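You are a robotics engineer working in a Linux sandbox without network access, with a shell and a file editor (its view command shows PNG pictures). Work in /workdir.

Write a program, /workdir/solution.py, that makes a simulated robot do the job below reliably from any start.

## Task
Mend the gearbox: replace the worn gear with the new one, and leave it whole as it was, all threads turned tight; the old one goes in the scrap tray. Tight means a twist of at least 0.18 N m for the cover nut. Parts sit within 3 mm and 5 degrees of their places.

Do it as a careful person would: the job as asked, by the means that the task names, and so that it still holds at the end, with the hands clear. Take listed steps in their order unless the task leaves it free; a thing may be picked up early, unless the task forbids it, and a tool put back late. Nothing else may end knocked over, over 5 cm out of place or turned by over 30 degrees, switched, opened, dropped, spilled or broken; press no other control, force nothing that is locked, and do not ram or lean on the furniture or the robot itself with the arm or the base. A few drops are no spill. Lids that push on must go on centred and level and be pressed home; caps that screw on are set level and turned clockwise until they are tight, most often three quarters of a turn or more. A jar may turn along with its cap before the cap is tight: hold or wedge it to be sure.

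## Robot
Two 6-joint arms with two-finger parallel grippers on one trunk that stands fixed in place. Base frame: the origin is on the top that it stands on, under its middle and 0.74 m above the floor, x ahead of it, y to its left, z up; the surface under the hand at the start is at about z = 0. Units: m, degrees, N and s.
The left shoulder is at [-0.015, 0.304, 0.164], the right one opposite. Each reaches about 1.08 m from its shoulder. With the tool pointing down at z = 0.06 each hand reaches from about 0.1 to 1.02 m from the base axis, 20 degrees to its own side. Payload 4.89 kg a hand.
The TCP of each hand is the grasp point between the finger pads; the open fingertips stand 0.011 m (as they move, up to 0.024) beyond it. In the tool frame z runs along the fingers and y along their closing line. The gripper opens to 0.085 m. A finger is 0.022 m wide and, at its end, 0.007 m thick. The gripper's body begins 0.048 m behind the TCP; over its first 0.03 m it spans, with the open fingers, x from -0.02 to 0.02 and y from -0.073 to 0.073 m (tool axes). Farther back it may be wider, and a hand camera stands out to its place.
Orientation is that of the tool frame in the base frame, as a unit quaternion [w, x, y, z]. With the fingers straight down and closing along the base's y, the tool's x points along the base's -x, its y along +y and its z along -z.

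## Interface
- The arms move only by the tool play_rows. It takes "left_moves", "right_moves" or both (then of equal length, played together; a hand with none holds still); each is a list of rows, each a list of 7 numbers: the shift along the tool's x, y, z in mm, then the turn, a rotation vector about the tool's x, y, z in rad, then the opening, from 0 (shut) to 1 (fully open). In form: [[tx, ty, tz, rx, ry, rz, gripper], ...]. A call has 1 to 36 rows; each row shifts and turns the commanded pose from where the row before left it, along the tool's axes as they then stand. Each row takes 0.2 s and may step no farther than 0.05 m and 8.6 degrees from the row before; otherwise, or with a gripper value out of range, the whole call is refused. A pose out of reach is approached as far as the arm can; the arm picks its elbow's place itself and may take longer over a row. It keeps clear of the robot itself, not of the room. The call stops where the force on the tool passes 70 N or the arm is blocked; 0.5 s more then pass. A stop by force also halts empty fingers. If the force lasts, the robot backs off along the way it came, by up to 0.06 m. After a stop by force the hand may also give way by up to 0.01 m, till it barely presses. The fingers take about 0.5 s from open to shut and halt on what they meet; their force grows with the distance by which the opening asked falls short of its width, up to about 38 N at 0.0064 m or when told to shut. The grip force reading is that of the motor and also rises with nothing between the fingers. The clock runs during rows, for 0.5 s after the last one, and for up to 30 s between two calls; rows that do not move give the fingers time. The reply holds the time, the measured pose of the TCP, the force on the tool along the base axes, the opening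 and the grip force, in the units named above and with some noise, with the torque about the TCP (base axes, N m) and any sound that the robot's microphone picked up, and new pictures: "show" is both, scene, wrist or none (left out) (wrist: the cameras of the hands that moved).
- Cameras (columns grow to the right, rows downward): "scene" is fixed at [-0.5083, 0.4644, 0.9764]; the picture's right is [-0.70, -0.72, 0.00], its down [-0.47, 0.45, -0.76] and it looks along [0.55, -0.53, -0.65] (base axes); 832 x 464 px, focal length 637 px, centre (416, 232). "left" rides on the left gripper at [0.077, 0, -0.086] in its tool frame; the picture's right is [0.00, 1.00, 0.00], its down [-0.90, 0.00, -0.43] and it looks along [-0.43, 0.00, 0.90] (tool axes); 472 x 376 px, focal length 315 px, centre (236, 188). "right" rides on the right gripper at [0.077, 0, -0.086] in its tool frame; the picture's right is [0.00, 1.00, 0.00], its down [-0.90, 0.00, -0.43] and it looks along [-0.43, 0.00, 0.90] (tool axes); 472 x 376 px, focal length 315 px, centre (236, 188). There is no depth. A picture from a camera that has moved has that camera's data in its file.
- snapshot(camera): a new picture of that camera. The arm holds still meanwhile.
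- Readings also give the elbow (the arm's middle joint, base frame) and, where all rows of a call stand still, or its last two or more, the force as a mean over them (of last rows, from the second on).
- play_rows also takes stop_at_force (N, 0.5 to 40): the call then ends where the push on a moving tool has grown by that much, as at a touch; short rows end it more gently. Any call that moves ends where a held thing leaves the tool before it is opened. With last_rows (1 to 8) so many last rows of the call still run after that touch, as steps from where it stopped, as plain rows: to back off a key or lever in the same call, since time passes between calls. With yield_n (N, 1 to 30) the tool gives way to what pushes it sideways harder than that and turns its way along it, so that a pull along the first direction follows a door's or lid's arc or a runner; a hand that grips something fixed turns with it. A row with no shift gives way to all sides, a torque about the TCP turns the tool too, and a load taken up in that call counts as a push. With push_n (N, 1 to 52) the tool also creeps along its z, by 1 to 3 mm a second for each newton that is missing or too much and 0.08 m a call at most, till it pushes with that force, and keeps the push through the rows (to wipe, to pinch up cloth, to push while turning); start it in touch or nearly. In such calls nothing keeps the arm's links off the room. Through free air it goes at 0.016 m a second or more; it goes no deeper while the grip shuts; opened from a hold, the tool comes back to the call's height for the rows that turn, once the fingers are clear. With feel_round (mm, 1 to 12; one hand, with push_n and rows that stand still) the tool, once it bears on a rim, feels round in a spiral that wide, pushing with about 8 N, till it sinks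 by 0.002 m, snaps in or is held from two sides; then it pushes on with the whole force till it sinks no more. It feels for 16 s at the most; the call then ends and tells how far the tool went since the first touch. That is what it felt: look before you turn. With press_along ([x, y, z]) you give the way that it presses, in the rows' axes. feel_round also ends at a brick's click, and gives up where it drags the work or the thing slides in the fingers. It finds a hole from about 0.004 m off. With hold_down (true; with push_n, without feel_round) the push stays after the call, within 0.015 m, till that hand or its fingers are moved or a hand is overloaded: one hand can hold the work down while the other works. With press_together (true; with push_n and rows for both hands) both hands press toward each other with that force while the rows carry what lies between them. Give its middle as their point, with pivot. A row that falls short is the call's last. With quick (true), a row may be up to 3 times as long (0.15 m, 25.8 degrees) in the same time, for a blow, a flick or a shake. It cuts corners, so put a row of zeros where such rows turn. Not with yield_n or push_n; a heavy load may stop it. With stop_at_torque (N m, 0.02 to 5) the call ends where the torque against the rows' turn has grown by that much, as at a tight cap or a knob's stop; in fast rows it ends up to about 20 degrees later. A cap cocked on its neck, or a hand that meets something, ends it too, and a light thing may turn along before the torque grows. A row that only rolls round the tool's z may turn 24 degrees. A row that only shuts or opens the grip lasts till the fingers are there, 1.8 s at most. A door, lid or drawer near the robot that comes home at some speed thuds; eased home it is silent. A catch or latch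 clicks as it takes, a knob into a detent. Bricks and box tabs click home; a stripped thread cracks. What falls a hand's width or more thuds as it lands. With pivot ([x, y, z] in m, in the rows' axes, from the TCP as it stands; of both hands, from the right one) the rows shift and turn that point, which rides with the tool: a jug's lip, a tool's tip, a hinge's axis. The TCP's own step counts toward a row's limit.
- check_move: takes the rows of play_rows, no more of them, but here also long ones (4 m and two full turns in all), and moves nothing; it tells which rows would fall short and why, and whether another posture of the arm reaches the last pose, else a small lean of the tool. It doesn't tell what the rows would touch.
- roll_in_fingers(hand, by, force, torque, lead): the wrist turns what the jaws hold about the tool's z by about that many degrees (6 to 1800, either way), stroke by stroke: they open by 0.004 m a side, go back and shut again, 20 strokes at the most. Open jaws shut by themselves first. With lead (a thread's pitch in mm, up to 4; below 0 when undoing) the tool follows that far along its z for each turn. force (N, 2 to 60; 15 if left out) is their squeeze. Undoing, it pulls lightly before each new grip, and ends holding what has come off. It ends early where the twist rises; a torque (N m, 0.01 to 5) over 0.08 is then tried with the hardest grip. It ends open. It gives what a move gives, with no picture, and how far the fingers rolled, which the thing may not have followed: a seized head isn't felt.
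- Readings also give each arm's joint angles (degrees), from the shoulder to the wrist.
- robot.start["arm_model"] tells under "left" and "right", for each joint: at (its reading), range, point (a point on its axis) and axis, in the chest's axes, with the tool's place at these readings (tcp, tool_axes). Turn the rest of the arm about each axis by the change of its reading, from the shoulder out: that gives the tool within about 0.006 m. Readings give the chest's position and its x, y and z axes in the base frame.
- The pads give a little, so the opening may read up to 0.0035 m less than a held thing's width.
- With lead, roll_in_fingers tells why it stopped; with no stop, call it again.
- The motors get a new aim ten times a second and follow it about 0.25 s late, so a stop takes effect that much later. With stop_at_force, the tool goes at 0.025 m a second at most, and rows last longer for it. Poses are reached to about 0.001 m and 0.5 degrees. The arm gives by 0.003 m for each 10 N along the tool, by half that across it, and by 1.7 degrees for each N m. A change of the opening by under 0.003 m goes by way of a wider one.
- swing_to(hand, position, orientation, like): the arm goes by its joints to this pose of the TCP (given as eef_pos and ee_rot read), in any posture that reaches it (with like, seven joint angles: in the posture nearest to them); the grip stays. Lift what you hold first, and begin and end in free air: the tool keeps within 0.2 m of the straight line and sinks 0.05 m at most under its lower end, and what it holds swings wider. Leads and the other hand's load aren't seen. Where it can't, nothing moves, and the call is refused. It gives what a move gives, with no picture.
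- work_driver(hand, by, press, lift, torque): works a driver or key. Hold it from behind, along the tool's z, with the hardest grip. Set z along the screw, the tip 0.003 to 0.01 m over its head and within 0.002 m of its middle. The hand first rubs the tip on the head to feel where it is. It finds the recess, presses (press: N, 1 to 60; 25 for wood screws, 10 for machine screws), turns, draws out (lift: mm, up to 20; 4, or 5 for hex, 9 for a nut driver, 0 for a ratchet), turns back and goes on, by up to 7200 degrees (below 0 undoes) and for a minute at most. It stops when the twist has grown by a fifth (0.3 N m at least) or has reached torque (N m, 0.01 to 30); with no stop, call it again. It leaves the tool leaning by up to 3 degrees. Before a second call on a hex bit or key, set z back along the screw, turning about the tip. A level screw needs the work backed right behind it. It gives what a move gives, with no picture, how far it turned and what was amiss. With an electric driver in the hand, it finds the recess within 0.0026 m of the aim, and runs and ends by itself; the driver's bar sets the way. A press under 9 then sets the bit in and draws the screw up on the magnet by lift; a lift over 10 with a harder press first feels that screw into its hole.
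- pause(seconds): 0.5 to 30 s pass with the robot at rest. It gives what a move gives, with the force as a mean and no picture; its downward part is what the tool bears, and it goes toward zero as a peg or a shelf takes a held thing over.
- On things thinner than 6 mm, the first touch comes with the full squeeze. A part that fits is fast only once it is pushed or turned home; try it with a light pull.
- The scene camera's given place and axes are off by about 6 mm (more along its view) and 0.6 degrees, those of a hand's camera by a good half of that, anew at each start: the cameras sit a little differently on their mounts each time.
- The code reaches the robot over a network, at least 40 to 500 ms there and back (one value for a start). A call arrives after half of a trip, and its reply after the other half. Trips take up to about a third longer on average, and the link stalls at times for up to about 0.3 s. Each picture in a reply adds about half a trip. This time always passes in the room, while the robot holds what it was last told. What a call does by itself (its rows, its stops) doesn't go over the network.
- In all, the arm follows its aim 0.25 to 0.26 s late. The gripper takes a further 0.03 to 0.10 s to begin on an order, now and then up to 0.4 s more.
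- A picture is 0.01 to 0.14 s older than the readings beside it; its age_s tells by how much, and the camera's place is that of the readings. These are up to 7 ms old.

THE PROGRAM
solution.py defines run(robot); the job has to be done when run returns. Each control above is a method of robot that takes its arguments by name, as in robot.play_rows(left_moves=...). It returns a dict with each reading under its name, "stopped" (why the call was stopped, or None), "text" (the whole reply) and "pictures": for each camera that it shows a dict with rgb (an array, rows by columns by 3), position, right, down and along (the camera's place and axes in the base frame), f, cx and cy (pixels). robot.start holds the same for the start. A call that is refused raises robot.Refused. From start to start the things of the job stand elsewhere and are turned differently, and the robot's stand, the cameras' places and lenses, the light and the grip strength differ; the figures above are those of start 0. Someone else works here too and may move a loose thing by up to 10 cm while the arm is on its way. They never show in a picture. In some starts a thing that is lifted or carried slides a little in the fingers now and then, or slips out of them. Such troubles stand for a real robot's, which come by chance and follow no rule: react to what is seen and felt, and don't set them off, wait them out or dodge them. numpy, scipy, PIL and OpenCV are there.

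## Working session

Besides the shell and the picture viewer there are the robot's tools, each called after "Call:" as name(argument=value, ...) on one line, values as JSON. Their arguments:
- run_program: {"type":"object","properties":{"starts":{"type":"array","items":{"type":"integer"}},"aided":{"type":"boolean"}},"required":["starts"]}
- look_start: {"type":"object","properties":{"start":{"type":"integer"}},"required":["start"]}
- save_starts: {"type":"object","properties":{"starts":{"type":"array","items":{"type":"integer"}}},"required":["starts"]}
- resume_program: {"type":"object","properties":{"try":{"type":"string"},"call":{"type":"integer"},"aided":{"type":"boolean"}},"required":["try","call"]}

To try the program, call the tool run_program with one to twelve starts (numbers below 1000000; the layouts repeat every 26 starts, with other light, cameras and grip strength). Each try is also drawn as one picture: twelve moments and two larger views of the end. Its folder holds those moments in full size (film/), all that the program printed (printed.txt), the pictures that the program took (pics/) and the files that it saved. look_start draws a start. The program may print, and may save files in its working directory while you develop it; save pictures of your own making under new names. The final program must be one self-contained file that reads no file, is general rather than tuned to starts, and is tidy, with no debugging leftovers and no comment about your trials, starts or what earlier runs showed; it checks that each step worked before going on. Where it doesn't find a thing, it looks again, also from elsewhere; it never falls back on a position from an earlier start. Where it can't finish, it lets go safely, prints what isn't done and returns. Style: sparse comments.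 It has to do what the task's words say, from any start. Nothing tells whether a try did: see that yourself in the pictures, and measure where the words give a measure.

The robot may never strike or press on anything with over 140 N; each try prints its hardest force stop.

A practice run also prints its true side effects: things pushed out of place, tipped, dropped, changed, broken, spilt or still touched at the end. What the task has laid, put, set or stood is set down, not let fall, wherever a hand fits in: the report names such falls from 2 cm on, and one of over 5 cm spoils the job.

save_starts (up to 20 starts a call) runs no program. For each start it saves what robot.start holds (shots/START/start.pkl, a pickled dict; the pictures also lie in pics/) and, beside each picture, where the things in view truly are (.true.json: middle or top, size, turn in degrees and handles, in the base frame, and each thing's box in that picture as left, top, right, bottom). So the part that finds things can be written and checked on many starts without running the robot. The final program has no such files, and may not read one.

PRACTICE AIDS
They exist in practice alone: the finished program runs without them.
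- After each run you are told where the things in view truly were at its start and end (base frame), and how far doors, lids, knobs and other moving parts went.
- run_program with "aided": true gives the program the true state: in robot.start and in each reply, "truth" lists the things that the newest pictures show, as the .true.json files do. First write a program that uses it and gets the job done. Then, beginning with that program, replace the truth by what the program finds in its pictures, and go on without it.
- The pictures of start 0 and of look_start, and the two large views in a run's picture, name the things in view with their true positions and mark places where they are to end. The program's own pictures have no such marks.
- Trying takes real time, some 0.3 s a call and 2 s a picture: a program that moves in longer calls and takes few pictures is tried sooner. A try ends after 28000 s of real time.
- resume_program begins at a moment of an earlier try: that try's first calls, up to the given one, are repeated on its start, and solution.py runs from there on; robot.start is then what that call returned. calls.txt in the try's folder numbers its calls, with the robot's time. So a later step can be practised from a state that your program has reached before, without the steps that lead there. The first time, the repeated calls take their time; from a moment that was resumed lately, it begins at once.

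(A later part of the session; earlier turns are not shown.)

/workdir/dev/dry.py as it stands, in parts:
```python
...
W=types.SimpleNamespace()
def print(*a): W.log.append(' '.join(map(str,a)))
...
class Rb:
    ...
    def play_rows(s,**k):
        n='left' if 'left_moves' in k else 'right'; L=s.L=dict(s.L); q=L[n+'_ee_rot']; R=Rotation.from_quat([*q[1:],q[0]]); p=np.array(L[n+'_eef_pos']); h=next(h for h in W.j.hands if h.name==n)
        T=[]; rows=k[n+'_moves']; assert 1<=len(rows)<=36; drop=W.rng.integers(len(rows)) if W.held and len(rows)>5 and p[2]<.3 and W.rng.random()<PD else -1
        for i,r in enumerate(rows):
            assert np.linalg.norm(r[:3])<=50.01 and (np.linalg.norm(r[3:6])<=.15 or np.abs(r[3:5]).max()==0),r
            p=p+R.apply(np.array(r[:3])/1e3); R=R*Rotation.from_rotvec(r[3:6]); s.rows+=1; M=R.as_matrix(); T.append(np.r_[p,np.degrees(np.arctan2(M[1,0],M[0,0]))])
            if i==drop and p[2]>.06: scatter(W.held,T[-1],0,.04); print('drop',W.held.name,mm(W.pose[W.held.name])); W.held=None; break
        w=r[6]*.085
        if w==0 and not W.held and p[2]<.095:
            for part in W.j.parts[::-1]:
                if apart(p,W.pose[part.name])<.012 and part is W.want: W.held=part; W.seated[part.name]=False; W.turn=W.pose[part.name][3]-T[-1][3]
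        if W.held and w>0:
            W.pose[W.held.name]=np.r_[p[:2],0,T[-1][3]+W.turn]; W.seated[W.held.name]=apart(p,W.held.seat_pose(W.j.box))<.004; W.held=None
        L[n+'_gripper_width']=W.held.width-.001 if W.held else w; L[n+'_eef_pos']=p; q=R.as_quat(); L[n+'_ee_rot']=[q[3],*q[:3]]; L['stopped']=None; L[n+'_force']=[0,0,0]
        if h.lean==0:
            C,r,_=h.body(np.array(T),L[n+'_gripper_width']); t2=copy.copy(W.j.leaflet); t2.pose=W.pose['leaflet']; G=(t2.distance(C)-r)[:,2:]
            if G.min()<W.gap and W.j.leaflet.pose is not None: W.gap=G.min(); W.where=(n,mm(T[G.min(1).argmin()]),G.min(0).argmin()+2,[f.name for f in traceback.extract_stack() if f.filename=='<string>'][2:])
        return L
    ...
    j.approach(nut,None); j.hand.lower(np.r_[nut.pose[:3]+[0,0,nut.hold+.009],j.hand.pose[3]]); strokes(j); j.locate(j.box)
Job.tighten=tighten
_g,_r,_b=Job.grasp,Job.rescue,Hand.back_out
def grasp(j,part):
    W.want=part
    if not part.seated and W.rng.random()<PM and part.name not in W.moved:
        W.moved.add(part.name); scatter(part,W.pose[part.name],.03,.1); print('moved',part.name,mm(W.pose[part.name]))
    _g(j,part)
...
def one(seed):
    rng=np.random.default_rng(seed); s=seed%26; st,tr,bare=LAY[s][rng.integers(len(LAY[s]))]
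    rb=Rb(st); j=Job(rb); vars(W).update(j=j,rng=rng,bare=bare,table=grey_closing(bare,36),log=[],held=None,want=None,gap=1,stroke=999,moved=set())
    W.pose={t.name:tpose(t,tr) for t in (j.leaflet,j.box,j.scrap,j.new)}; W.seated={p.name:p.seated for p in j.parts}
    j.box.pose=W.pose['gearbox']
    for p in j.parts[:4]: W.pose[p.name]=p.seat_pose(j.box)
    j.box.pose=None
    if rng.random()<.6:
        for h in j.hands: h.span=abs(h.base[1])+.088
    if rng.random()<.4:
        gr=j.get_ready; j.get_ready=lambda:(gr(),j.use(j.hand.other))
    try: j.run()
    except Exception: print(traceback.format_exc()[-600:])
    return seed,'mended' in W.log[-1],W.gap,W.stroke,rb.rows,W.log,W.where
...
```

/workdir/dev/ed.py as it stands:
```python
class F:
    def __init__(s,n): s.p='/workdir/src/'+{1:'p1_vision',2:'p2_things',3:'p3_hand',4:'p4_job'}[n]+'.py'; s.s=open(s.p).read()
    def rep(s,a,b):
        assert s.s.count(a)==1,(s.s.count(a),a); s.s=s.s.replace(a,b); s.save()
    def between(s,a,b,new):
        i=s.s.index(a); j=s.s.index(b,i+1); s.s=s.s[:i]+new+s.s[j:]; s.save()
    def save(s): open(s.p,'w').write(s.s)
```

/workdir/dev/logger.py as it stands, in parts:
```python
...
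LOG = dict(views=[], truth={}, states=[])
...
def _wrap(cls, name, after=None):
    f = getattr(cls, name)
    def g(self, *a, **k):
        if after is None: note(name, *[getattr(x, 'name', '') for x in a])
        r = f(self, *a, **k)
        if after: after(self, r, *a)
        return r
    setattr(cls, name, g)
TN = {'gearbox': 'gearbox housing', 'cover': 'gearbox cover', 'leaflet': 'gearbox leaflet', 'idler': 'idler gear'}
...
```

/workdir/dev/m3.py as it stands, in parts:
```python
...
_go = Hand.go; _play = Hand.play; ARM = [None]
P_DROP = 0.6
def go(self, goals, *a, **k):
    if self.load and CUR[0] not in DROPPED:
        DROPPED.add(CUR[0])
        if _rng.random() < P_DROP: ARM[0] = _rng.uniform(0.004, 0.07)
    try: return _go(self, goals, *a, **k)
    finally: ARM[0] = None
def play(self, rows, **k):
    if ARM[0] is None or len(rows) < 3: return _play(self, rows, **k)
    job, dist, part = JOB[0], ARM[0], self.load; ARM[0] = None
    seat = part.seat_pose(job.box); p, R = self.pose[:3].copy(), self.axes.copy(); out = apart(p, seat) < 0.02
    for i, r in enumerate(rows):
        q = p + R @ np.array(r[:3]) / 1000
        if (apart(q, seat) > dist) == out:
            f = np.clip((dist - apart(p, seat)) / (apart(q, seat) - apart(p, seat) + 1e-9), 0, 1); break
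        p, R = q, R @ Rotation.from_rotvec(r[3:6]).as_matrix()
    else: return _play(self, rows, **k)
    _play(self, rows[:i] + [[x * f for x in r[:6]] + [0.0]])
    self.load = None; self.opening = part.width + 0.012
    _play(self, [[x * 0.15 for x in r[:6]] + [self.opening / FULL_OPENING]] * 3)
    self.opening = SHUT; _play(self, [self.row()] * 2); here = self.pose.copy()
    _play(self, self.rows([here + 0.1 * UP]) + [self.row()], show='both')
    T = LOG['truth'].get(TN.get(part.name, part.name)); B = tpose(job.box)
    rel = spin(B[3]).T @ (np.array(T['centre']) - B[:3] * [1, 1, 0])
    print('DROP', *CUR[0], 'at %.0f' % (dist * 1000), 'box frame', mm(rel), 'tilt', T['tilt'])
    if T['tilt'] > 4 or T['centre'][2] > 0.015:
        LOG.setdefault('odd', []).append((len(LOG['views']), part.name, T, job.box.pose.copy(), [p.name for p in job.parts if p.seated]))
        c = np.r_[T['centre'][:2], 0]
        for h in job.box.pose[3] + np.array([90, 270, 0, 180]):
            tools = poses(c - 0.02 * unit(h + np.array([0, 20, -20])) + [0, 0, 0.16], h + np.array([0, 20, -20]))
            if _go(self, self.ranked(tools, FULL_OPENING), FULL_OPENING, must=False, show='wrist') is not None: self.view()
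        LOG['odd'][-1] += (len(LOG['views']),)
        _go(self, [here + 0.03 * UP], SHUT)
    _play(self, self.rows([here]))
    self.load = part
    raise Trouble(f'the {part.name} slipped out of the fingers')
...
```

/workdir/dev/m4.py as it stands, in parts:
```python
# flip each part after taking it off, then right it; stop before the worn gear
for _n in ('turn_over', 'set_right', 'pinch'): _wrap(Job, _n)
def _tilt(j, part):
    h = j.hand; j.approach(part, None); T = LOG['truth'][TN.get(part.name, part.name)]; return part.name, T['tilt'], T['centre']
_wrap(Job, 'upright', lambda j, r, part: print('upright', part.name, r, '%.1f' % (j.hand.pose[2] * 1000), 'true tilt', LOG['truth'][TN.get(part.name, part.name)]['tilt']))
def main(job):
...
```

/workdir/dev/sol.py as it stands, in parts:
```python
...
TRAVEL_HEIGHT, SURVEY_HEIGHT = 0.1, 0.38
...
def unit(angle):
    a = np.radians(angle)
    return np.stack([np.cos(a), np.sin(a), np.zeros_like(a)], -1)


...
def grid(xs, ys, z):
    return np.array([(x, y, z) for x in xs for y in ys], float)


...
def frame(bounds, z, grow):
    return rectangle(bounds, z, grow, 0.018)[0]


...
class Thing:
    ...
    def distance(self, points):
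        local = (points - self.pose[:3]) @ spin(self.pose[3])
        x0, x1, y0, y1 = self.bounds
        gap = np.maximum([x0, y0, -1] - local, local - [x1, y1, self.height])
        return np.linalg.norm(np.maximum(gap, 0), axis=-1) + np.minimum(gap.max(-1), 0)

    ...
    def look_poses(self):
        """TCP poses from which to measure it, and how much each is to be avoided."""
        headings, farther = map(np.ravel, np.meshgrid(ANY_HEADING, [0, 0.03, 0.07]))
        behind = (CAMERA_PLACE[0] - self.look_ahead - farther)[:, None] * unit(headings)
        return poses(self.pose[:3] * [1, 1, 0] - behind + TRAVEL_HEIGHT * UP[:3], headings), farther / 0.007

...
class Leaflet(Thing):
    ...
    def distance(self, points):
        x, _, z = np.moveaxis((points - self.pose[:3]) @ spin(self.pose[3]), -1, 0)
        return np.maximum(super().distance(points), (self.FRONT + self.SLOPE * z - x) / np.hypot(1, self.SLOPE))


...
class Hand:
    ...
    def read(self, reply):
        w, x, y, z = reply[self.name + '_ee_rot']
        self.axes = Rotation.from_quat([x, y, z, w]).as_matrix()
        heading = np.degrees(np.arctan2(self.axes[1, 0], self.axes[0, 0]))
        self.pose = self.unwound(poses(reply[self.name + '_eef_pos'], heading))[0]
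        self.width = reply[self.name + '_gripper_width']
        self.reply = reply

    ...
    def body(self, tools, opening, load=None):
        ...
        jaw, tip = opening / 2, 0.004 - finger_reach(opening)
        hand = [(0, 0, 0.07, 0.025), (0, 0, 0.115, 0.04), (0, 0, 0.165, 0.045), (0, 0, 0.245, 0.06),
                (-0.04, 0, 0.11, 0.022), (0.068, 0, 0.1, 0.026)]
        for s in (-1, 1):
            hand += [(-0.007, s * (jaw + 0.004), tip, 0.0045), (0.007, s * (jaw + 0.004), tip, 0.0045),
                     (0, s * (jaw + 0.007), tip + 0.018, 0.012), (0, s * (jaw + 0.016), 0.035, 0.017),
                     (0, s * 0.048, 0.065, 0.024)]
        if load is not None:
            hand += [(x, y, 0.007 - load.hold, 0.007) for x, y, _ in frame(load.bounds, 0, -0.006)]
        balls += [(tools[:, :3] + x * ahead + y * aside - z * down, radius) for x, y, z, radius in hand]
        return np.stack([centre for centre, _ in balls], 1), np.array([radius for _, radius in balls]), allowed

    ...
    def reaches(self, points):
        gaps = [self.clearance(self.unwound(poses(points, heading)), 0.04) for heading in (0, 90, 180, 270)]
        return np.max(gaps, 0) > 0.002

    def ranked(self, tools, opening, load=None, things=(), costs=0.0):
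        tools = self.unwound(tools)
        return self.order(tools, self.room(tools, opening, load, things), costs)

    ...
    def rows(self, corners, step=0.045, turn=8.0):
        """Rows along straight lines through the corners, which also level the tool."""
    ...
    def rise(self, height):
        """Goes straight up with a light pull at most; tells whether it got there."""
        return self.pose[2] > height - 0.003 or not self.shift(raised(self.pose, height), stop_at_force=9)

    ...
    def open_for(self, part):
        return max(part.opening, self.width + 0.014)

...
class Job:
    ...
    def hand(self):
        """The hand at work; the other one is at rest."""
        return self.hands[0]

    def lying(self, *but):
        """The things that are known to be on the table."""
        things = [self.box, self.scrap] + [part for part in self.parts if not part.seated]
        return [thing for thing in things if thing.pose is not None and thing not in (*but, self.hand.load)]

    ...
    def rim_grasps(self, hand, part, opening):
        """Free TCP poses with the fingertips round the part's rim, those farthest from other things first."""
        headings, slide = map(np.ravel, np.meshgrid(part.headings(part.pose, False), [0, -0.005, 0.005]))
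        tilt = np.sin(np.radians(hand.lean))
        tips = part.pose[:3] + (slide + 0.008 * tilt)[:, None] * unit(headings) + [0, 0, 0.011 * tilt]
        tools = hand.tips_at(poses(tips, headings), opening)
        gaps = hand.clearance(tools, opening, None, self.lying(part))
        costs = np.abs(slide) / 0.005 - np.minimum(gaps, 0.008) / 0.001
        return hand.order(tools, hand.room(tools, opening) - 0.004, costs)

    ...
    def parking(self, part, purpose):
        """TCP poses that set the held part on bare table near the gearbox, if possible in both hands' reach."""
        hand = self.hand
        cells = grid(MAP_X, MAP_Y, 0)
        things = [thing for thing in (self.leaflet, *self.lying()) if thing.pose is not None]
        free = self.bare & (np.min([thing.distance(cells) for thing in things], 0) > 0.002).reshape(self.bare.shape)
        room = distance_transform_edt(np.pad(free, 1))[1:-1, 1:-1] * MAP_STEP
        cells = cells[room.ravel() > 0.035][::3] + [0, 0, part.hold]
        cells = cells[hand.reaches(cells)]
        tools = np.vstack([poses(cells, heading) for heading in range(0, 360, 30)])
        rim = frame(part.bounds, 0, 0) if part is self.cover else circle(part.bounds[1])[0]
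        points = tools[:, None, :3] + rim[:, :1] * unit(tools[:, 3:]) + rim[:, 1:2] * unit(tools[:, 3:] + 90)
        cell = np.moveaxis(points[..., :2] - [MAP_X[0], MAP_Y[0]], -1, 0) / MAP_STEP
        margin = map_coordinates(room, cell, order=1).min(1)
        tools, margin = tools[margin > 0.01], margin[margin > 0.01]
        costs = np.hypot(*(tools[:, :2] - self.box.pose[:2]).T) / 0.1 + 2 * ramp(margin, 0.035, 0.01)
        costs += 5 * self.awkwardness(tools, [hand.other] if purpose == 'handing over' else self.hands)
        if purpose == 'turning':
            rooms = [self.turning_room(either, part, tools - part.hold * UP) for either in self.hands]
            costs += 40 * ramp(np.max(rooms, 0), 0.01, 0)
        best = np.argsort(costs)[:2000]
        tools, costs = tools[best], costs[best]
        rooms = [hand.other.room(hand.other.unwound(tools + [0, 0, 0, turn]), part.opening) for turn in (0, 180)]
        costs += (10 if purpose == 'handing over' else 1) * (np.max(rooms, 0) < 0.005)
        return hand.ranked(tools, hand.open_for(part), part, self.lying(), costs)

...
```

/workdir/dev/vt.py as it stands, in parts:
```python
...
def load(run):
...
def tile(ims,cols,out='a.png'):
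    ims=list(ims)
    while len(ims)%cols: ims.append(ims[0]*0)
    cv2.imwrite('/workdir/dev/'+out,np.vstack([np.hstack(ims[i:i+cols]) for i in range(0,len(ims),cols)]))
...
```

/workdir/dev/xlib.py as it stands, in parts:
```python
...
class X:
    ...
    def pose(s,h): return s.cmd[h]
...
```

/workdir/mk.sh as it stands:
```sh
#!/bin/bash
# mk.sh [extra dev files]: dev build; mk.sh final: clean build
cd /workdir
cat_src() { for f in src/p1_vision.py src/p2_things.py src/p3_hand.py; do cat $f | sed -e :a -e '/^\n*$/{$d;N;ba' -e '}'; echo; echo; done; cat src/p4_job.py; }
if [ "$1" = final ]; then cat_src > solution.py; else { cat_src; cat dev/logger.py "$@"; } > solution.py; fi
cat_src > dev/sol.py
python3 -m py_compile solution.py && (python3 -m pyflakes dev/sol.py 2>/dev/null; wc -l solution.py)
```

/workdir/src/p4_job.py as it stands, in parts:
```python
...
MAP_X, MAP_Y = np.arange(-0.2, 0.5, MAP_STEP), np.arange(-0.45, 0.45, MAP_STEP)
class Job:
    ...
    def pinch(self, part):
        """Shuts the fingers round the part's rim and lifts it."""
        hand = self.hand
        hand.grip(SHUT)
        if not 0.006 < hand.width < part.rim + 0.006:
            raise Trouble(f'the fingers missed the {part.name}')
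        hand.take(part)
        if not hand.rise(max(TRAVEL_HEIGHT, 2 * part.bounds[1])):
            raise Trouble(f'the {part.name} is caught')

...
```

Call:
run_program(starts=[18,0], aided=true)

```text
start 18: the program ran to its end; ended at 765 s after 385 calls; force stops 0; side effects: gear first is still touched; picture: runs/031_start18/film.png
truly, at the start (base frame, m): gearbox housing middle [0.195, -0.067, 0.029], turned -83.0 degrees; new gear middle [0.079, -0.049, 0.009], turned 76.0 degrees; gearbox cover middle [0.197, -0.085, 0.04], turned -83.0 degrees; cover nut middle [0.197, -0.085, 0.054], turned -83.0 degrees; scrap tray top [0.153, -0.259, 0.004], turned -99.0 degrees; gearbox leaflet middle [0.461, -0.086, 0.133], turned -95.0 degrees; green patch lead middle [0.385, -0.51, 0.003]; red patch lead middle [0.385, -0.48, 0.003]; green jack plug middle [0.538, -0.509, 0.006], turned -90.0 degrees; red jack plug middle [0.538, -0.481, 0.006], turned -90.0 degrees; spares tray middle [0.166, 0.15, 0.006], turned -84.0 degrees
truly, at the end (base frame, m): gearbox housing middle [0.195, -0.066, 0.029], turned -83.0 degrees; new gear middle [0.21, 0.272, 0.009], turned 165.0 degrees; idler gear middle [0.197, -0.084, 0.035], turned -83.0 degrees; gearbox cover middle [0.288, 0.174, 0.008], turned -91.0 degrees; cover nut middle [0.281, -0.044, 0.007], turned -83.0 degrees; worn gear middle [0.194, -0.058, 0.028], turned -83.0 degrees; white jack plug middle [0.232, 0.361, 0.006], turned -90.0 degrees; yellow jack plug middle [0.232, 0.391, 0.006], turned -90.0 degrees; spares tray middle [0.166, 0.15, 0.006], turned -84.0 degrees; blue jack plug middle [0.232, 0.421, 0.006], turned -90.0 degrees; white patch lead middle [0.385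, 0.36, 0.003]; yellow patch lead middle [0.385, 0.39, 0.003]; blue patch lead middle [0.385, 0.42, 0.003]; white jack plug middle [0.538, 0.361, 0.006], turned -90.0 degrees; yellow jack plug middle [0.538, 0.391, 0.006], turned -90.0 degrees; blue jack plug middle [0.538, 0.421, 0.006], turned -90.0 degrees
   swing 46 None (0, 0.008) w70.4
   swing -43 (0, 0.123) (89, 0.078) w56.0
   swing 46 (91, 0.069) (90, 0.069) w70.0
   swing -45 (90, 0.08) (180, 0.122) w56.0
   swing 0 (180, 0.008) None w70.7
turned cover 180 [0.289, 0.175, 0.008]
   swing 46 None (180, 0.008) w70.4
   swing -43 (179, 0.122) (91, 0.08) w55.9
   swing 46 (90, 0.069) (90, 0.069) w70.1
   swing -45 (90, 0.079) (1, 0.125) w56.0
   swing 0 (0, 0.008) None w69.8
turned cover 0 [0.289, 0.174, 0.008]
   swing 46 None (0, 0.008) w70.4
   swing -43 (0, 0.122) (89, 0.078) w55.9
   swing 46 (90, 0.069) (90, 0.069) w69.8
   swing -45 (90, 0.079) (179, 0.124) w56.1
   swing 0 (180, 0.008) None w69.9
turned cover 180 [0.289, 0.175, 0.008]
   swing 46 None (180, 0.008) w70.3
   swing -43 (180, 0.122) (91, 0.078) w56.2
   swing 46 (90, 0.069) (90, 0.069) w70.6
   swing -45 (90, 0.08) (1, 0.124) w56.0
   swing 0 (0, 0.008) None w70.0
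turned cover 0 [0.288, 0.174, 0.008]
   swing 46 None (0, 0.009) w56.3
   swing -43 (0, 0.085) (89, 0.088) w39.5
   swing 46 (90, 0.019) (90, 0.019) w52.9
   swing -45 (90, 0.089) (178, 0.084) w38.4
turned new gear 179 [0.209, 0.273, 0.009]
upright new gear False 41.9 true tilt 180
   swing 46 None (180, 0.009) w56.0
   swing -43 (179, 0.086) (91, 0.089) w38.3
   swing 46 (90, 0.019) (90, 0.019) w52.4
   swing -45 (90, 0.09) (2, 0.085) w38.6
   swing 0 (0, 0.009) None w52.9
turned new gear 0 [0.21, 0.272, 0.009]
upright new gear True 32.0 true tilt 0
clock 764.7 calls 337 cpu 60

start 0: the program ran to its end; ended at 763 s after 379 calls; force stops 0; side effects: gear first is still touched; picture: runs/031_start0/film.png
truly, at the start (base frame, m): gearbox housing middle [0.138, -0.063, 0.029], turned -81.0 degrees; new gear middle [0.164, 0.144, 0.013], turned -39.0 degrees; gearbox cover middle [0.141, -0.081, 0.04], turned -81.0 degrees; cover nut middle [0.141, -0.081, 0.054], turned -81.0 degrees; scrap tray top [0.136, -0.265, 0.004], turned -85.0 degrees; gearbox leaflet middle [0.454, -0.09, 0.133], turned -83.0 degrees; red jack plug middle [0.538, -0.481, 0.006], turned -90.0 degrees; green jack plug middle [0.538, -0.509, 0.006], turned -90.0 degrees; red patch lead middle [0.385, -0.48, 0.003]; green patch lead middle [0.385, -0.51, 0.003]
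truly, at the end (base frame, m): gearbox housing middle [0.138, -0.063, 0.029], turned -81.0 degrees; new gear middle [0.222, 0.054, 0.009], turned 75.0 degrees; idler gear middle [0.141, -0.081, 0.035], turned -81.0 degrees; gearbox cover middle [0.26, -0.165, 0.008], turned -90.0 degrees; cover nut middle [0.217, -0.04, 0.007], turned 160.0 degrees; worn gear middle [0.137, -0.056, 0.028], turned -81.0 degrees; scrap tray top [0.136, -0.265, 0.004], turned -85.0 degrees; spares tray middle [0.185, 0.171, 0.006], turned -91.0 degrees; gearbox leaflet middle [0.454, -0.09, 0.133], turned -83.0 degrees; scrap tray middle [0.136, -0.265, 0.006], turned -85.0 degrees
   swing 46 None (0, 0.008) w70.6
   swing -43 (0, 0.122) (89, 0.077) w56.0
   swing 46 (180, 0.008) (180, 0.008) w69.7
FAILED cover the fingers missed the cover
   swing 0 (180, 0.008) None w0.0
   swing 46 None (180, 0.008) w69.8
   swing -43 (179, 0.122) (90, 0.077) w56.1
   swing 46 (90, 0.069) (90, 0.069) w69.9
   swing -45 (90, 0.079) (1, 0.127) w56.3
   swing 0 (0, 0.008) None w69.7
turned cover 0 [0.261, -0.162, 0.008]
   swing 46 None (0, 0.008) w69.9
   swing -43 (0, 0.124) (95, 0.069) w56.2
   swing 46 (180, 0.008) (180, 0.008) w69.9
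FAILED cover the fingers missed the cover
   swing 0 (180, 0.008) None w0.0
   swing 46 None (180, 0.008) w70.0
   swing -43 (179, 0.12) (90, 0.075) w56.3
   swing 46 (90, 0.069) (90, 0.069) w71.0
   swing -45 (89, 0.079) (2, 0.132) w56.0
   swing 0 (0, 0.008) None w70.1
turned cover 0 [0.26, -0.165, 0.008]
   swing 46 None (0, 0.009) w55.8
   swing -43 (1, 0.084) (89, 0.089) w39.0
   swing 46 (90, 0.019) (90, 0.019) w52.7
   swing -45 (90, 0.089) (178, 0.084) w38.6
turned new gear 178 [0.224, 0.052, 0.009]
upright new gear False 41.7 true tilt 180
   swing 46 None (180, 0.009) w55.8
   swing -43 (178, 0.086) (91, 0.088) w38.6
   swing 46 (90, 0.019) (90, 0.019) w52.2
   swing -45 (90, 0.087) (3, 0.083) w38.4
   swing 0 (0, 0.009) None w52.5
turned new gear 0 [0.222, 0.054, 0.009]
upright new gear True 31.8 true tilt 0
clock 762.9 calls 335 cpu 47
```

```bash
cd /workdir; export OMP_NUM_THREADS=1; cat > /tmp/e.py <<'EOF'
exec(open('/workdir/dev/ed.py').read())
f=F(4)
f.rep("hand.rise(max(TRAVEL_HEIGHT, 2 * part.bounds[1]))","hand.rise(max(TRAVEL_HEIGHT, 2 * part.bounds[1] + 0.01))")
EOF
python3 /tmp/e.py; ./mk.sh; cp -r src dev/src_031; sed -i 's/^Job.tighten=tighten/Job.tighten=tighten; Job.upright=lambda j,p:True/' dev/dry.py
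cat > dev/dry2.py <<'EOF'
import sys
seeds=list(map(int,sys.argv[1].split(','))); sys.argv=[0,0,0,*sys.argv[2:]]; __name__='x'
exec(open('/workdir/dev/dry.py').read())
ims=[]; P=builtins.print
for seed in seeds:
    r=one(seed); j=W.j; P(seed,r[1],' | '.join(l[:60] for l in r[5])[:300],[round(h.span,3) for h in j.hands])
    cells=grid(MAP_X,MAP_Y,0); im=np.zeros((*j.bare.shape,3),'u1'); im[j.bare]=(90,130,170)
    for t in (j.leaflet,j.box,j.scrap,*j.parts):
        t2=copy.copy(t); t2.pose=W.pose[t.name]*[1,1,0,1]; im[(t2.distance(cells)<0).reshape(j.bare.shape)]=(0,0,255) if t is j.leaflet else (0,200,200) if t in (j.box,j.scrap) else (255,255,255)
    for hh in j.hands:
        hh.lean=0; r=hh.reaches(cells+[0,0,.03]).reshape(j.bare.shape)
        e=r^(cv2.erode(r.astype('u1'),np.ones((3,3)))>0); im[e]=(0,255,0) if hh.name=='left' else (255,0,0)
    ims.append(cv2.resize(im[::-1,::-1],None,fx=3,fy=3,interpolation=0))
tile(ims,min(3,len(ims)))
EOF
timeout 570 python3 dev/dry2.py 136,155,169 .25 .08
```

```text
1551 solution.py
136 False moved cover [181.8 333.4   0.   75.2] | Trouble: the fingers missed the cover. | rescue cover | Trouble: the cover is out of reach. | rescue cover | Trouble: the cover is out of reach. | rescue cover | Trouble: the cover is out of reach. | rescue cover | Trouble: the cover is out of reach. | rescue  [np.float64(0.508), np.float64(0.508)]
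155 False moved cover [ 353.2 -151.7    0.   -75.1] | Trouble: the fingers missed the cover. | backed out | backed out | rescue cover | Trouble: the cover is out of reach. | backed out | backed out | rescue cover | Trouble: the cover is out of reach. | backed out | backed out | rescue cover | Trouble: the cov [np.float64(0.508), np.float64(0.508)]
169 False moved new gear [  -4.9 -300.2    0.  -108.3] | Trouble: the fingers missed the new gear. | Trouble: the new gear is not to be found. | Trouble: the new gear is not to be found. | Trouble: the new gear is not to be found. | Trouble: the new gear is not to be found. | Trouble: the new gear is not to b [np.float64(0.508), np.float64(0.508)]
```

View /workdir/dev/a.png

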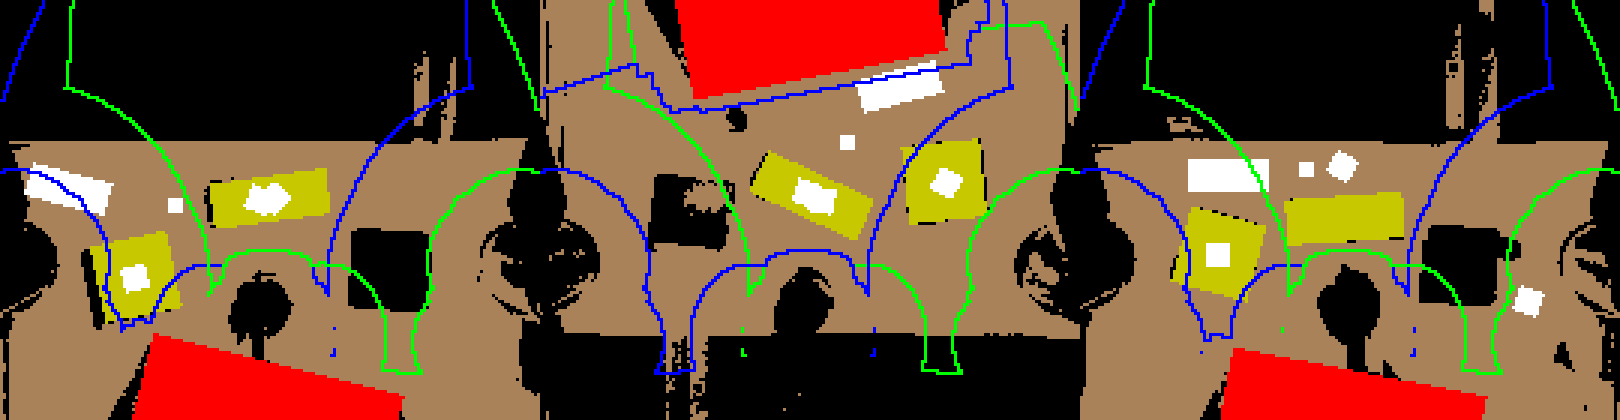

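```bash
cd /workdir; export OMP_NUM_THREADS=1; cat > /tmp/e.py <<'EOF'
exec(open('/workdir/dev/ed.py').read())
f=F(4)
f.rep('''        headings, slide = map(np.ravel, np.meshgrid(part.headings(part.pose, False), [0, -0.005, 0.005]))
''','''        slides = np.outer([-1, 1], [0, 0.005, 0.03, 0.055] if part is self.cover else [0, 0.005])
        headings, slide = map(np.ravel, np.meshgrid(part.headings(part.pose, False), np.unique(slides)))
''')
f.rep('''        return hand.ranked(tools, hand.open_for(part), part, self.lying(), costs)''',
'''        tools[:, :3] -= hand.load_offset[0] * unit(tools[:, 3])
        return hand.ranked(tools, hand.open_for(part), part, self.lying(), costs)''')
f=F(3)
f.rep('''            hand += [(x, y, 0.007 - load.hold, 0.007) for x, y, _ in frame(load.bounds, 0, -0.006)]''',
'''            hand += [(x, y, z + 0.007, 0.007) for x, y, z in frame(load.bounds, 0, -0.006) + self.load_offset[:3]]''')
f=F(2)
f.rep("[0, 0.03, 0.07]))","[0, 0.03, 0.07, 0.11]))")
EOF
python3 /tmp/e.py; ./mk.sh; grep -n "load)\|, part, \|self.load" dev/sol.py | grep -E "room|ranked|clearance|body|gap"; sed -i 's/if apart(p,W.pose\[part.name\])<.012 and/if apart(p,W.pose[part.name])<(.08 if part is W.j.cover and W.rim else .03 if W.rim else .012) and/; s/W.turn=W.pose\[part.name\]\[3\]-T\[-1\]\[3\]/W.turn=W.pose[part.name][3]-T[-1][3]; W.off=(W.pose[part.name][:3]-p)@unit(T[-1][3])/; s/W.pose\[W.held.name\]=np.r_\[p\[:2\],0/W.pose[W.held.name]=np.r_[(p+W.off*unit(T[-1][3]))[:2],0/; s/^    W.want=part$/    W.want=part; W.rim=False/; s/W.want=part; print(.rescue/W.want=part; W.rim=True; print('"'"'rescue/; s/want=None,/want=None,rim=False,/' dev/dry.py; timeout 570 python3 dev/dry2.py 136,155,169 .25 .08
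```

```text
1553 solution.py
611:        centres, radii, allowed = self.body(tools, opening, load)
618:        leaflet = self.leaflet_gap(tools, opening, load)
624:        centres, radii, _ = self.body(tools, opening, load)
629:        return np.minimum(self.clearance(tools, opening, load, things), self.clearance(raised(tools), opening, load))
651:        room = self.clearance(path, opening, self.load)
654:        gap = self.leaflet_gap(path, opening, self.load)
1034:            tools, room = self.grasps(hand, part, np.r_[spot, 0], False)
1039:    def choose(self, hand, part, tools, room, at_seat):
1046:        tools, room = self.grasps(hand, part, part.pose, part.seated)
1141:    def turning_room(self, hand, part, spots):
1153:        self.use(hand := max(self.hands, key=lambda hand: self.turning_room(hand, part, spots).max()))
1154:        spot = hand.go(hand.order(hand.unwound(spots), self.turning_room(hand, part, spots)), part.rim + 0.014)
1234:            rooms = [self.turning_room(either, part, tools - part.hold * UP) for either in self.hands]
1241:        return hand.ranked(tools, hand.open_for(part), part, self.lying(), costs)
1258:        tools, room = self.destinations(hand, part, self.box)
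1263:        hand.go(self.choose(hand, part, tools, room, True))
136 True moved cover [181.8 334.1   0.   75.2] | Trouble: the fingers missed the cover. | rescue cover | The gearbox is mended. [np.float64(0.508), np.float64(0.508)]
155 True moved cover [ 353.2 -152.2    0.   -75.1] | Trouble: the fingers missed the cover. | backed out | backed out | rescue cover | Trouble: the cover is out of reach. | backed out | backed out | rescue cover | Trouble: the cover is out of reach. | The gearbox is mended. [np.float64(0.508), np.float64(0.508)]
169 True moved new gear [  -4.9 -300.2    0.  -108.3] | Trouble: the fingers missed the new gear. | rescue new gear | drop idler [198.4  29.5   0.   91.2] | Trouble: the idler slipped out of the fingers. | drop cover [209.2  97.6   0.  102.4] | Trouble: the cover slipped out of the fingers. | rescue cover |  [np.float64(0.508), np.float64(0.508)]
```

```bash
cd /workdir; export OMP_NUM_THREADS=1; (nohup python3 dev/dry.py 182 338 .25 .08 > /tmp/dry_b.txt 2>&1 &); sleep 3; python3 - <<'EOF'
s=open('/workdir/dev/m3.py').read()
i=s.index("    if T['tilt'] > 4"); j=s.index("    _play(self, self.rows([here]))")
s=s[:i]+s[j:]
s=s.replace("P_DROP = 0.6","P_DROP = 0.35").replace("_rng.uniform(0.004, 0.07)","_rng.uniform(0.02, 0.075)")
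s+='''
for _n in ('turn_over', 'set_right', 'pinch'): _wrap(Job, _n)
_wrap(Job, 'upright', lambda j, r, part: print('upright', part.name, r, '%.1f' % (j.hand.pose[2] * 1000), 'true tilt', LOG['truth'][TN.get(part.name, part.name)]['tilt']))
'''
open('/workdir/dev/m5.py','w').write(s)
EOF
./mk.sh dev/m5.py
```

```text
1601 solution.py
```

Call:
run_program(starts=[3,4,5,8,11,12], aided=true)

```text
start 3: the program ran to its end; ended at 1031 s after 388 calls; force stops 0; side effects: none; picture: runs/032_start3/film.png
truly, at the start (base frame, m): gearbox housing middle [0.218, -0.031, 0.029], turned -54.0 degrees; new gear middle [0.182, 0.151, 0.013], turned 158.0 degrees; gearbox cover middle [0.228, -0.046, 0.04], turned -54.0 degrees; cover nut middle [0.228, -0.046, 0.054], turned -54.0 degrees; scrap tray top [0.183, -0.23, 0.004], turned -80.0 degrees; red jack plug middle [0.538, -0.431, 0.006], turned -90.0 degrees; green jack plug middle [0.538, -0.459, 0.006], turned -90.0 degrees; red patch lead middle [0.385, -0.43, 0.003]; green patch lead middle [0.385, -0.46, 0.003]; gearbox leaflet middle [0.466, -0.014, 0.133], turned -98.0 degrees; white jack plug middle [0.538, 0.411, 0.006], turned -90.0 degrees; yellow jack plug middle [0.538, 0.441, 0.006], turned -90.0 degrees; blue jack plug middle [0.538, 0.471, 0.006], turned -90.0 degrees; white patch lead middle [0.385, 0.41, 0.003]; scrap tray middle [0.183, -0.23, 0.006], turned -80.0 degrees
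truly, at the end (base frame, m): gearbox housing middle [0.217, -0.03, 0.029], turned -54.0 degrees; new gear middle [0.234, 0.287, 0.019], turned -150.0 degrees; idler gear middle [0.279, 0.125, 0.007], turned -60.0 degrees; gearbox cover middle [0.095, -0.1, 0.008], turned 0.0 degrees; cover nut middle [0.281, 0.052, 0.007], turned -21.0 degrees; worn gear middle [0.182, -0.227, 0.013], turned -61.0 degrees; scrap tray top [0.183, -0.23, 0.004], turned -80.0 degrees; spares tray middle [0.173, 0.178, 0.006], turned -123.0 degrees; gearbox leaflet middle [0.466, -0.014, 0.133], turned -98.0 degrees
DROP put_on new gear at 39 box frame [-4.9 48.6 10. ] tilt 145
Trouble: the new gear slipped out of the fingers.
upright new gear False 49.3 true tilt 147
Trouble: the new gear is not to be found.
Trouble: the new gear is not to be found.
   self.fetch(part, self.box)
    ~~~~~~~~~~^^^^^^^^^^^^^^^^
  File "solution.py", line 1295, in fetch
    self.set_right(part)
    ~~~~~~~~~~~~~~^^^^^^
  File "solution.py", line 1489, in g
    r = f(self, *a, **k)
  File "solution.py", line 1169, in set_right
    self.approach(part, None)
    ~~~~~~~~~~~~~^^^^^^^^^^^^
  File "solution.py", line 1489, in g
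    r = f(self, *a, **k)
  File "solution.py", line 1062, in approach
    self.locate(self.box if part.seated else part)
    ~~~~~~~~~~~^^^^^^^^^^^^^^^^^^^^^^^^^^^^^^^^^^^
  File "solution.py", line 1489, in g
    r = f(self, *a, **k)
  File "solution.py", line 990, in locate
    for _ in self.sightings(thing):
             ~~~~~~~~~~~~~~^^^^^^^
  File "solution.py", line 1596, in sightings
    if NS[CUR[0]] > 3: raise RuntimeError('fourth search')
                       ^^^^^^^^^^^^^^^^^^^^^^^^^^^^^^^^^^^
RuntimeError: fourth search

clock 1030.9 calls 388 cpu 311

start 4: the program ran to its end; ended at 1012 s after 514 calls; force stops 0; side effects: none; picture: runs/032_start4/film.png
truly, at the start (base frame, m): gearbox housing middle [0.206, -0.021, 0.029], turned -68.0 degrees; new gear middle [0.237, 0.181, 0.009], turned 115.0 degrees; gearbox cover middle [0.212, -0.038, 0.04], turned -68.0 degrees; cover nut middle [0.212, -0.038, 0.054], turned -68.0 degrees; scrap tray top [0.165, -0.217, 0.004], turned -95.0 degrees; gearbox leaflet middle [0.462, -0.003, 0.133], turned -85.0 degrees; red jack plug middle [0.538, -0.431, 0.006], turned -90.0 degrees; green jack plug middle [0.538, -0.459, 0.006], turned -90.0 degrees; white jack plug middle [0.538, 0.411, 0.006], turned -90.0 degrees; red patch lead middle [0.385, -0.43, 0.003]; green patch lead middle [0.385, -0.46, 0.003]; yellow jack plug middle [0.538, 0.441, 0.006], turned -90.0 degrees; white patch lead middle [0.385, 0.41, 0.003]; blue jack plug middle [0.538, 0.471, 0.006], turned -90.0 degrees; yellow patch lead middle [0.385, 0.44, 0.003]
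truly, at the end (base frame, m): gearbox housing middle [0.205, -0.024, 0.029], turned -69.0 degrees; new gear middle [0.202, -0.016, 0.028], turned -23.0 degrees; idler gear middle [0.211, -0.04, 0.035], turned -96.0 degrees; gearbox cover middle [0.211, -0.041, 0.039], turned -69.0 degrees; cover nut middle [0.211, -0.041, 0.054], turned 10.0 degrees; worn gear middle [0.165, -0.216, 0.013], turned -61.0 degrees; scrap tray top [0.165, -0.217, 0.004], turned -95.0 degrees; gearbox leaflet middle [0.462, -0.003, 0.133], turned -85.0 degrees; scrap tray middle [0.165, -0.217, 0.006], turned -95.0 degrees; spares tray middle [0.15, 0.17, 0.006], turned -95.0 degrees; red jack plug middle [0.232, -0.431, 0.006], turned -90.0 degrees; red patch lead middle [0.385, -0.43, 0.003]
DROP take_off cover nut at 44 box frame [-17.2 119.4   7. ] tilt 0
Trouble: the cover nut slipped out of the fingers.
DROP put_on new gear at 39 box frame [-14.1  57.7  10. ] tilt 156
Trouble: the new gear slipped out of the fingers.
upright new gear False 41.8 true tilt 180
upright new gear False 41.8 true tilt 180
upright new gear True 31.8 true tilt 0
upright cover nut True 38.1 true tilt 0
Trouble: the cover nut slipped out of the fingers.
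upright cover nut True 38.0 true tilt 0
The cover nut is tight at 0.30 N m.
The gearbox is mended.
clock 1011.9 calls 514 cpu 132

start 5: the program ran to its end; ended at 1111 s after 424 calls; force stops 0; side effects: none; picture: runs/032_start5/film.png
truly, at the start (base frame, m): gearbox housing middle [0.138, -0.013, 0.029], turned -118.0 degrees; new gear middle [0.283, 0.097, 0.009], turned 2.0 degrees; gearbox cover middle [0.13, -0.029, 0.04], turned -118.0 degrees; cover nut middle [0.13, -0.029, 0.054], turned -118.0 degrees; scrap tray top [0.157, -0.218, 0.004], turned -94.0 degrees; gearbox leaflet middle [0.449, -0.014, 0.133], turned -87.0 degrees; red jack plug middle [0.538, -0.431, 0.006], turned -90.0 degrees; green jack plug middle [0.538, -0.459, 0.006], turned -90.0 degrees; red patch lead middle [0.385, -0.43, 0.003]; green patch lead middle [0.385, -0.46, 0.003]; red jack plug middle [0.232, -0.431, 0.006], turned -90.0 degrees; green jack plug middle [0.232, -0.459, 0.006], turned -90.0 degrees
truly, at the end (base frame, m): gearbox housing middle [0.138, -0.012, 0.029], turned -118.0 degrees; new gear middle [0.196, -0.115, 0.019], turned 149.0 degrees; idler gear middle [0.28, -0.194, 0.007], turned -119.0 degrees; gearbox cover middle [0.27, -0.06, 0.008], turned -90.0 degrees; cover nut middle [0.195, -0.05, 0.007], turned -73.0 degrees; worn gear middle [0.158, -0.22, 0.013], turned -120.0 degrees; scrap tray top [0.157, -0.218, 0.004], turned -94.0 degrees; scrap tray middle [0.157, -0.218, 0.006], turned -94.0 degrees
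DROP take_off cover nut at 65 box frame [-11.2  68.2   7. ] tilt 0
Trouble: the cover nut slipped out of the fingers.
DROP put_on new gear at 29 box frame [-19.5  24.1  26. ] tilt 145
Trouble: the new gear slipped out of the fingers.
Trouble: the new gear slipped out of the fingers.
Trouble: the new gear is not to be found.
Trouble: the new gear is not to be found.
Trouble: the new gear is not to be found.
tep.__name__, *[x.name for x in a]); return _att2(self, step, *a)
                                                                            ~~~~~^^^^^^^^^^^^^^^^
  File "solution.py", line 1532, in _attempt
    return _att(self, step, *a)
  File "solution.py", line 1434, in attempt
    self.recover()
    ~~~~~~~~~~~~^^
  File "solution.py", line 1489, in g
    r = f(self, *a, **k)
  File "solution.py", line 1415, in recover
    self.locate(self.box if part.seated else part)
    ~~~~~~~~~~~^^^^^^^^^^^^^^^^^^^^^^^^^^^^^^^^^^^
  File "solution.py", line 1489, in g
    r = f(self, *a, **k)
  File "solution.py", line 990, in locate
    for _ in self.sightings(thing):
             ~~~~~~~~~~~~~~^^^^^^^
  File "solution.py", line 1596, in sightings
    if NS[CUR[0]] > 3: raise RuntimeError('fourth search')
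                       ^^^^^^^^^^^^^^^^^^^^^^^^^^^^^^^^^^^
RuntimeError: fourth search

clock 1110.4 calls 424 cpu 321

start 8: the program ran to its end; ended at 1213 s after 390 calls; force stops 0; side effects: none; picture: runs/032_start8/film.png
truly, at the start (base frame, m): gearbox housing middle [0.179, -0.006, 0.029], turned -103.0 degrees; new gear middle [0.189, 0.222, 0.013], turned -22.0 degrees; gearbox cover middle [0.175, -0.024, 0.04], turned -103.0 degrees; cover nut middle [0.175, -0.024, 0.054], turned -103.0 degrees; scrap tray top [0.156, -0.203, 0.004], turned -100.0 degrees; red jack plug middle [0.538, -0.431, 0.006], turned -90.0 degrees; green jack plug middle [0.538, -0.459, 0.006], turned -90.0 degrees; white jack plug middle [0.538, 0.411, 0.006], turned -90.0 degrees; yellow jack plug middle [0.538, 0.441, 0.006], turned -90.0 degrees; red patch lead middle [0.385, -0.43, 0.003]; blue jack plug middle [0.538, 0.471, 0.006], turned -90.0 degrees; green patch lead middle [0.385, -0.46, 0.003]; gearbox leaflet middle [0.454, -0.037, 0.133], turned -78.0 degrees; white patch lead middle [0.385, 0.41, 0.003]; yellow patch lead middle [0.385, 0.44, 0.003]; blue patch lead middle [0.385, 0.47, 0.003]
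truly, at the end (base frame, m): gearbox housing middle [0.179, -0.006, 0.029], turned -103.0 degrees; new gear middle [0.28, -0.213, 0.019], turned 179.0 degrees; idler gear middle [0.222, -0.053, 0.014], turned -103.0 degrees; gearbox cover middle [0.3, -0.06, 0.02], turned -115.0 degrees; worn gear middle [0.153, -0.205, 0.013], turned -108.0 degrees; scrap tray top [0.156, -0.203, 0.004], turned -100.0 degrees; spares tray middle [0.322, -0.133, 0.025], turned -94.0 degrees; gearbox leaflet middle [0.482, -0.041, 0.133], turned -85.0 degrees
Trouble: the cover nut slipped out of the fingers.
DROP take_off cover at 24 box frame [ 20.  102.2  17. ] tilt 172
Trouble: the cover slipped out of the fingers.
DROP take_off idler at 26 box frame [18.1 52.5 14. ] tilt 22
Trouble: the idler slipped out of the fingers.
DROP put_on new gear at 65 box frame [-104.   -72.2   10. ] tilt 144
Trouble: the new gear slipped out of the fingers.
MOVED spares tray by call 236 [ 19. -24.]
MOVED spares tray by call 239 [ 136. -301.]
MOVED gearbox leaflet by call 239 [28. -4.]
MOVED spares tray by call 252 [12.  5.]
Trouble: the new gear is not to be found.
Trouble: the new gear is not to be found.
   self.fetch(part, self.box)
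    ~~~~~~~~~~^^^^^^^^^^^^^^^^
  File "solution.py", line 1295, in fetch
    self.set_right(part)
    ~~~~~~~~~~~~~~^^^^^^
  File "solution.py", line 1489, in g
    r = f(self, *a, **k)
  File "solution.py", line 1169, in set_right
    self.approach(part, None)
    ~~~~~~~~~~~~~^^^^^^^^^^^^
  File "solution.py", line 1489, in g
    r = f(self, *a, **k)
  File "solution.py", line 1062, in approach
    self.locate(self.box if part.seated else part)
    ~~~~~~~~~~~^^^^^^^^^^^^^^^^^^^^^^^^^^^^^^^^^^^
  File "solution.py", line 1489, in g
    r = f(self, *a, **k)
  File "solution.py", line 990, in locate
    for _ in self.sightings(thing):
             ~~~~~~~~~~~~~~^^^^^^^
  File "solution.py", line 1596, in sightings
    if NS[CUR[0]] > 3: raise RuntimeError('fourth search')
                       ^^^^^^^^^^^^^^^^^^^^^^^^^^^^^^^^^^^
RuntimeError: fourth search

clock 1212.1 calls 390 cpu 394

start 11: the program ran to its end; ended at 753 s after 394 calls; force stops 0; side effects: none; picture: runs/032_start11/film.png
truly, at the start (base frame, m): gearbox housing middle [0.201, -0.016, 0.029], turned -116.0 degrees; new gear middle [0.101, 0.185, 0.013], turned -130.0 degrees; gearbox cover middle [0.193, -0.033, 0.04], turned -116.0 degrees; cover nut middle [0.193, -0.033, 0.054], turned -116.0 degrees; scrap tray top [0.188, -0.226, 0.004], turned -75.0 degrees; red jack plug middle [0.538, -0.431, 0.006], turned -90.0 degrees; green jack plug middle [0.538, -0.459, 0.006], turned -90.0 degrees; gearbox leaflet middle [0.466, -0.021, 0.133], turned -85.0 degrees; red patch lead middle [0.385, -0.43, 0.003]; green patch lead middle [0.385, -0.46, 0.003]; white jack plug middle [0.538, 0.411, 0.006], turned -90.0 degrees; yellow jack plug middle [0.538,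 0.441, 0.006], turned -90.0 degrees; white patch lead middle [0.385, 0.41, 0.003]; blue jack plug middle [0.538, 0.471, 0.006], turned -90.0 degrees; yellow patch lead middle [0.385, 0.44, 0.003]; blue patch lead middle [0.385, 0.47, 0.003]
truly, at the end (base frame, m): gearbox housing middle [0.2, -0.015, 0.029], turned -118.0 degrees; gearbox cover middle [0.191, -0.031, 0.039], turned -117.0 degrees; cover nut middle [0.191, -0.031, 0.054], turned -25.0 degrees; worn gear middle [0.191, -0.223, 0.013], turned 171.0 degrees; scrap tray top [0.188, -0.226, 0.004], turned -75.0 degrees; scrap tray middle [0.188, -0.226, 0.006], turned -75.0 degrees; gearbox leaflet middle [0.466, -0.021, 0.133], turned -85.0 degrees; spares tray middle [0.143, 0.177, 0.006], turned -90.0 degrees; red jack plug middle [0.232, -0.431, 0.006], turned -90.0 degrees; green jack plug middle [0.232, -0.459, 0.006], turned -90.0 degrees; red patch lead middle [0.385, -0.43, 0.003]; green patch lead middle [0.385, -0.46, 0.003]
DROP discard worn gear at 53 box frame [32.6 52.7 16. ] tilt 23
Trouble: the worn gear slipped out of the fingers.
upright worn gear True 31.7 true tilt 0
The cover nut is tight at 0.37 N m.
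The gearbox is mended.
clock 752.8 calls 394 cpu 85

start 12: the program ran to its end; ended at 978 s after 512 calls; force stops 0; side effects: none; picture: runs/032_start12/film.png
truly, at the start (base frame, m): gearbox housing middle [0.182, -0.015, 0.029], turned -109.0 degrees; new gear middle [0.15, 0.207, 0.013], turned -153.0 degrees; gearbox cover middle [0.176, -0.032, 0.04], turned -109.0 degrees; cover nut middle [0.176, -0.032, 0.054], turned -109.0 degrees; scrap tray top [0.191, -0.246, 0.004], turned -68.0 degrees; gearbox leaflet middle [0.457, 0.017, 0.133], turned -98.0 degrees; red jack plug middle [0.538, -0.431, 0.006], turned -90.0 degrees; green jack plug middle [0.538, -0.459, 0.006], turned -90.0 degrees; white jack plug middle [0.538, 0.411, 0.006], turned -90.0 degrees; yellow jack plug middle [0.538, 0.441, 0.006], turned -90.0 degrees; white patch lead middle [0.385, 0.41, 0.003]; blue jack plug middle [0.538, 0.471, 0.006], turned -90.0 degrees; red patch lead middle [0.385, -0.43, 0.003]; yellow patch lead middle [0.385, 0.44, 0.003]; green patch lead middle [0.385, -0.46, 0.003]; blue patch lead middle [0.385, 0.47, 0.003]
truly, at the end (base frame, m): gearbox housing middle [0.179, -0.015, 0.029], turned -110.0 degrees; gearbox cover middle [0.172, -0.032, 0.039], turned -109.0 degrees; cover nut middle [0.173, -0.032, 0.054], turned 8.0 degrees; spares tray middle [0.182, 0.189, 0.006], turned -86.0 degrees; scrap tray middle [0.191, -0.246, 0.006], turned -68.0 degrees; gearbox leaflet middle [0.457, 0.017, 0.133], turned -98.0 degrees
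DROP put_on new gear at 32 box frame [ -3.4 -70.1   9. ] tilt 0
Trouble: the new gear slipped out of the fingers.
upright new gear True 31.8 true tilt 0
DROP put_on cover at 63 box frame [ 65.4 -85.5   8. ] tilt 180
Trouble: the cover slipped out of the fingers.
upright cover False 32.0 true tilt 180
upright cover False 34.1 true tilt 180
MOVED spares tray by call 385 [-7.  2.]
upright cover True 39.1 true tilt 0
The cover nut is tight at 0.30 N m.
The gearbox is mended.
clock 977.6 calls 512 cpu 104
```

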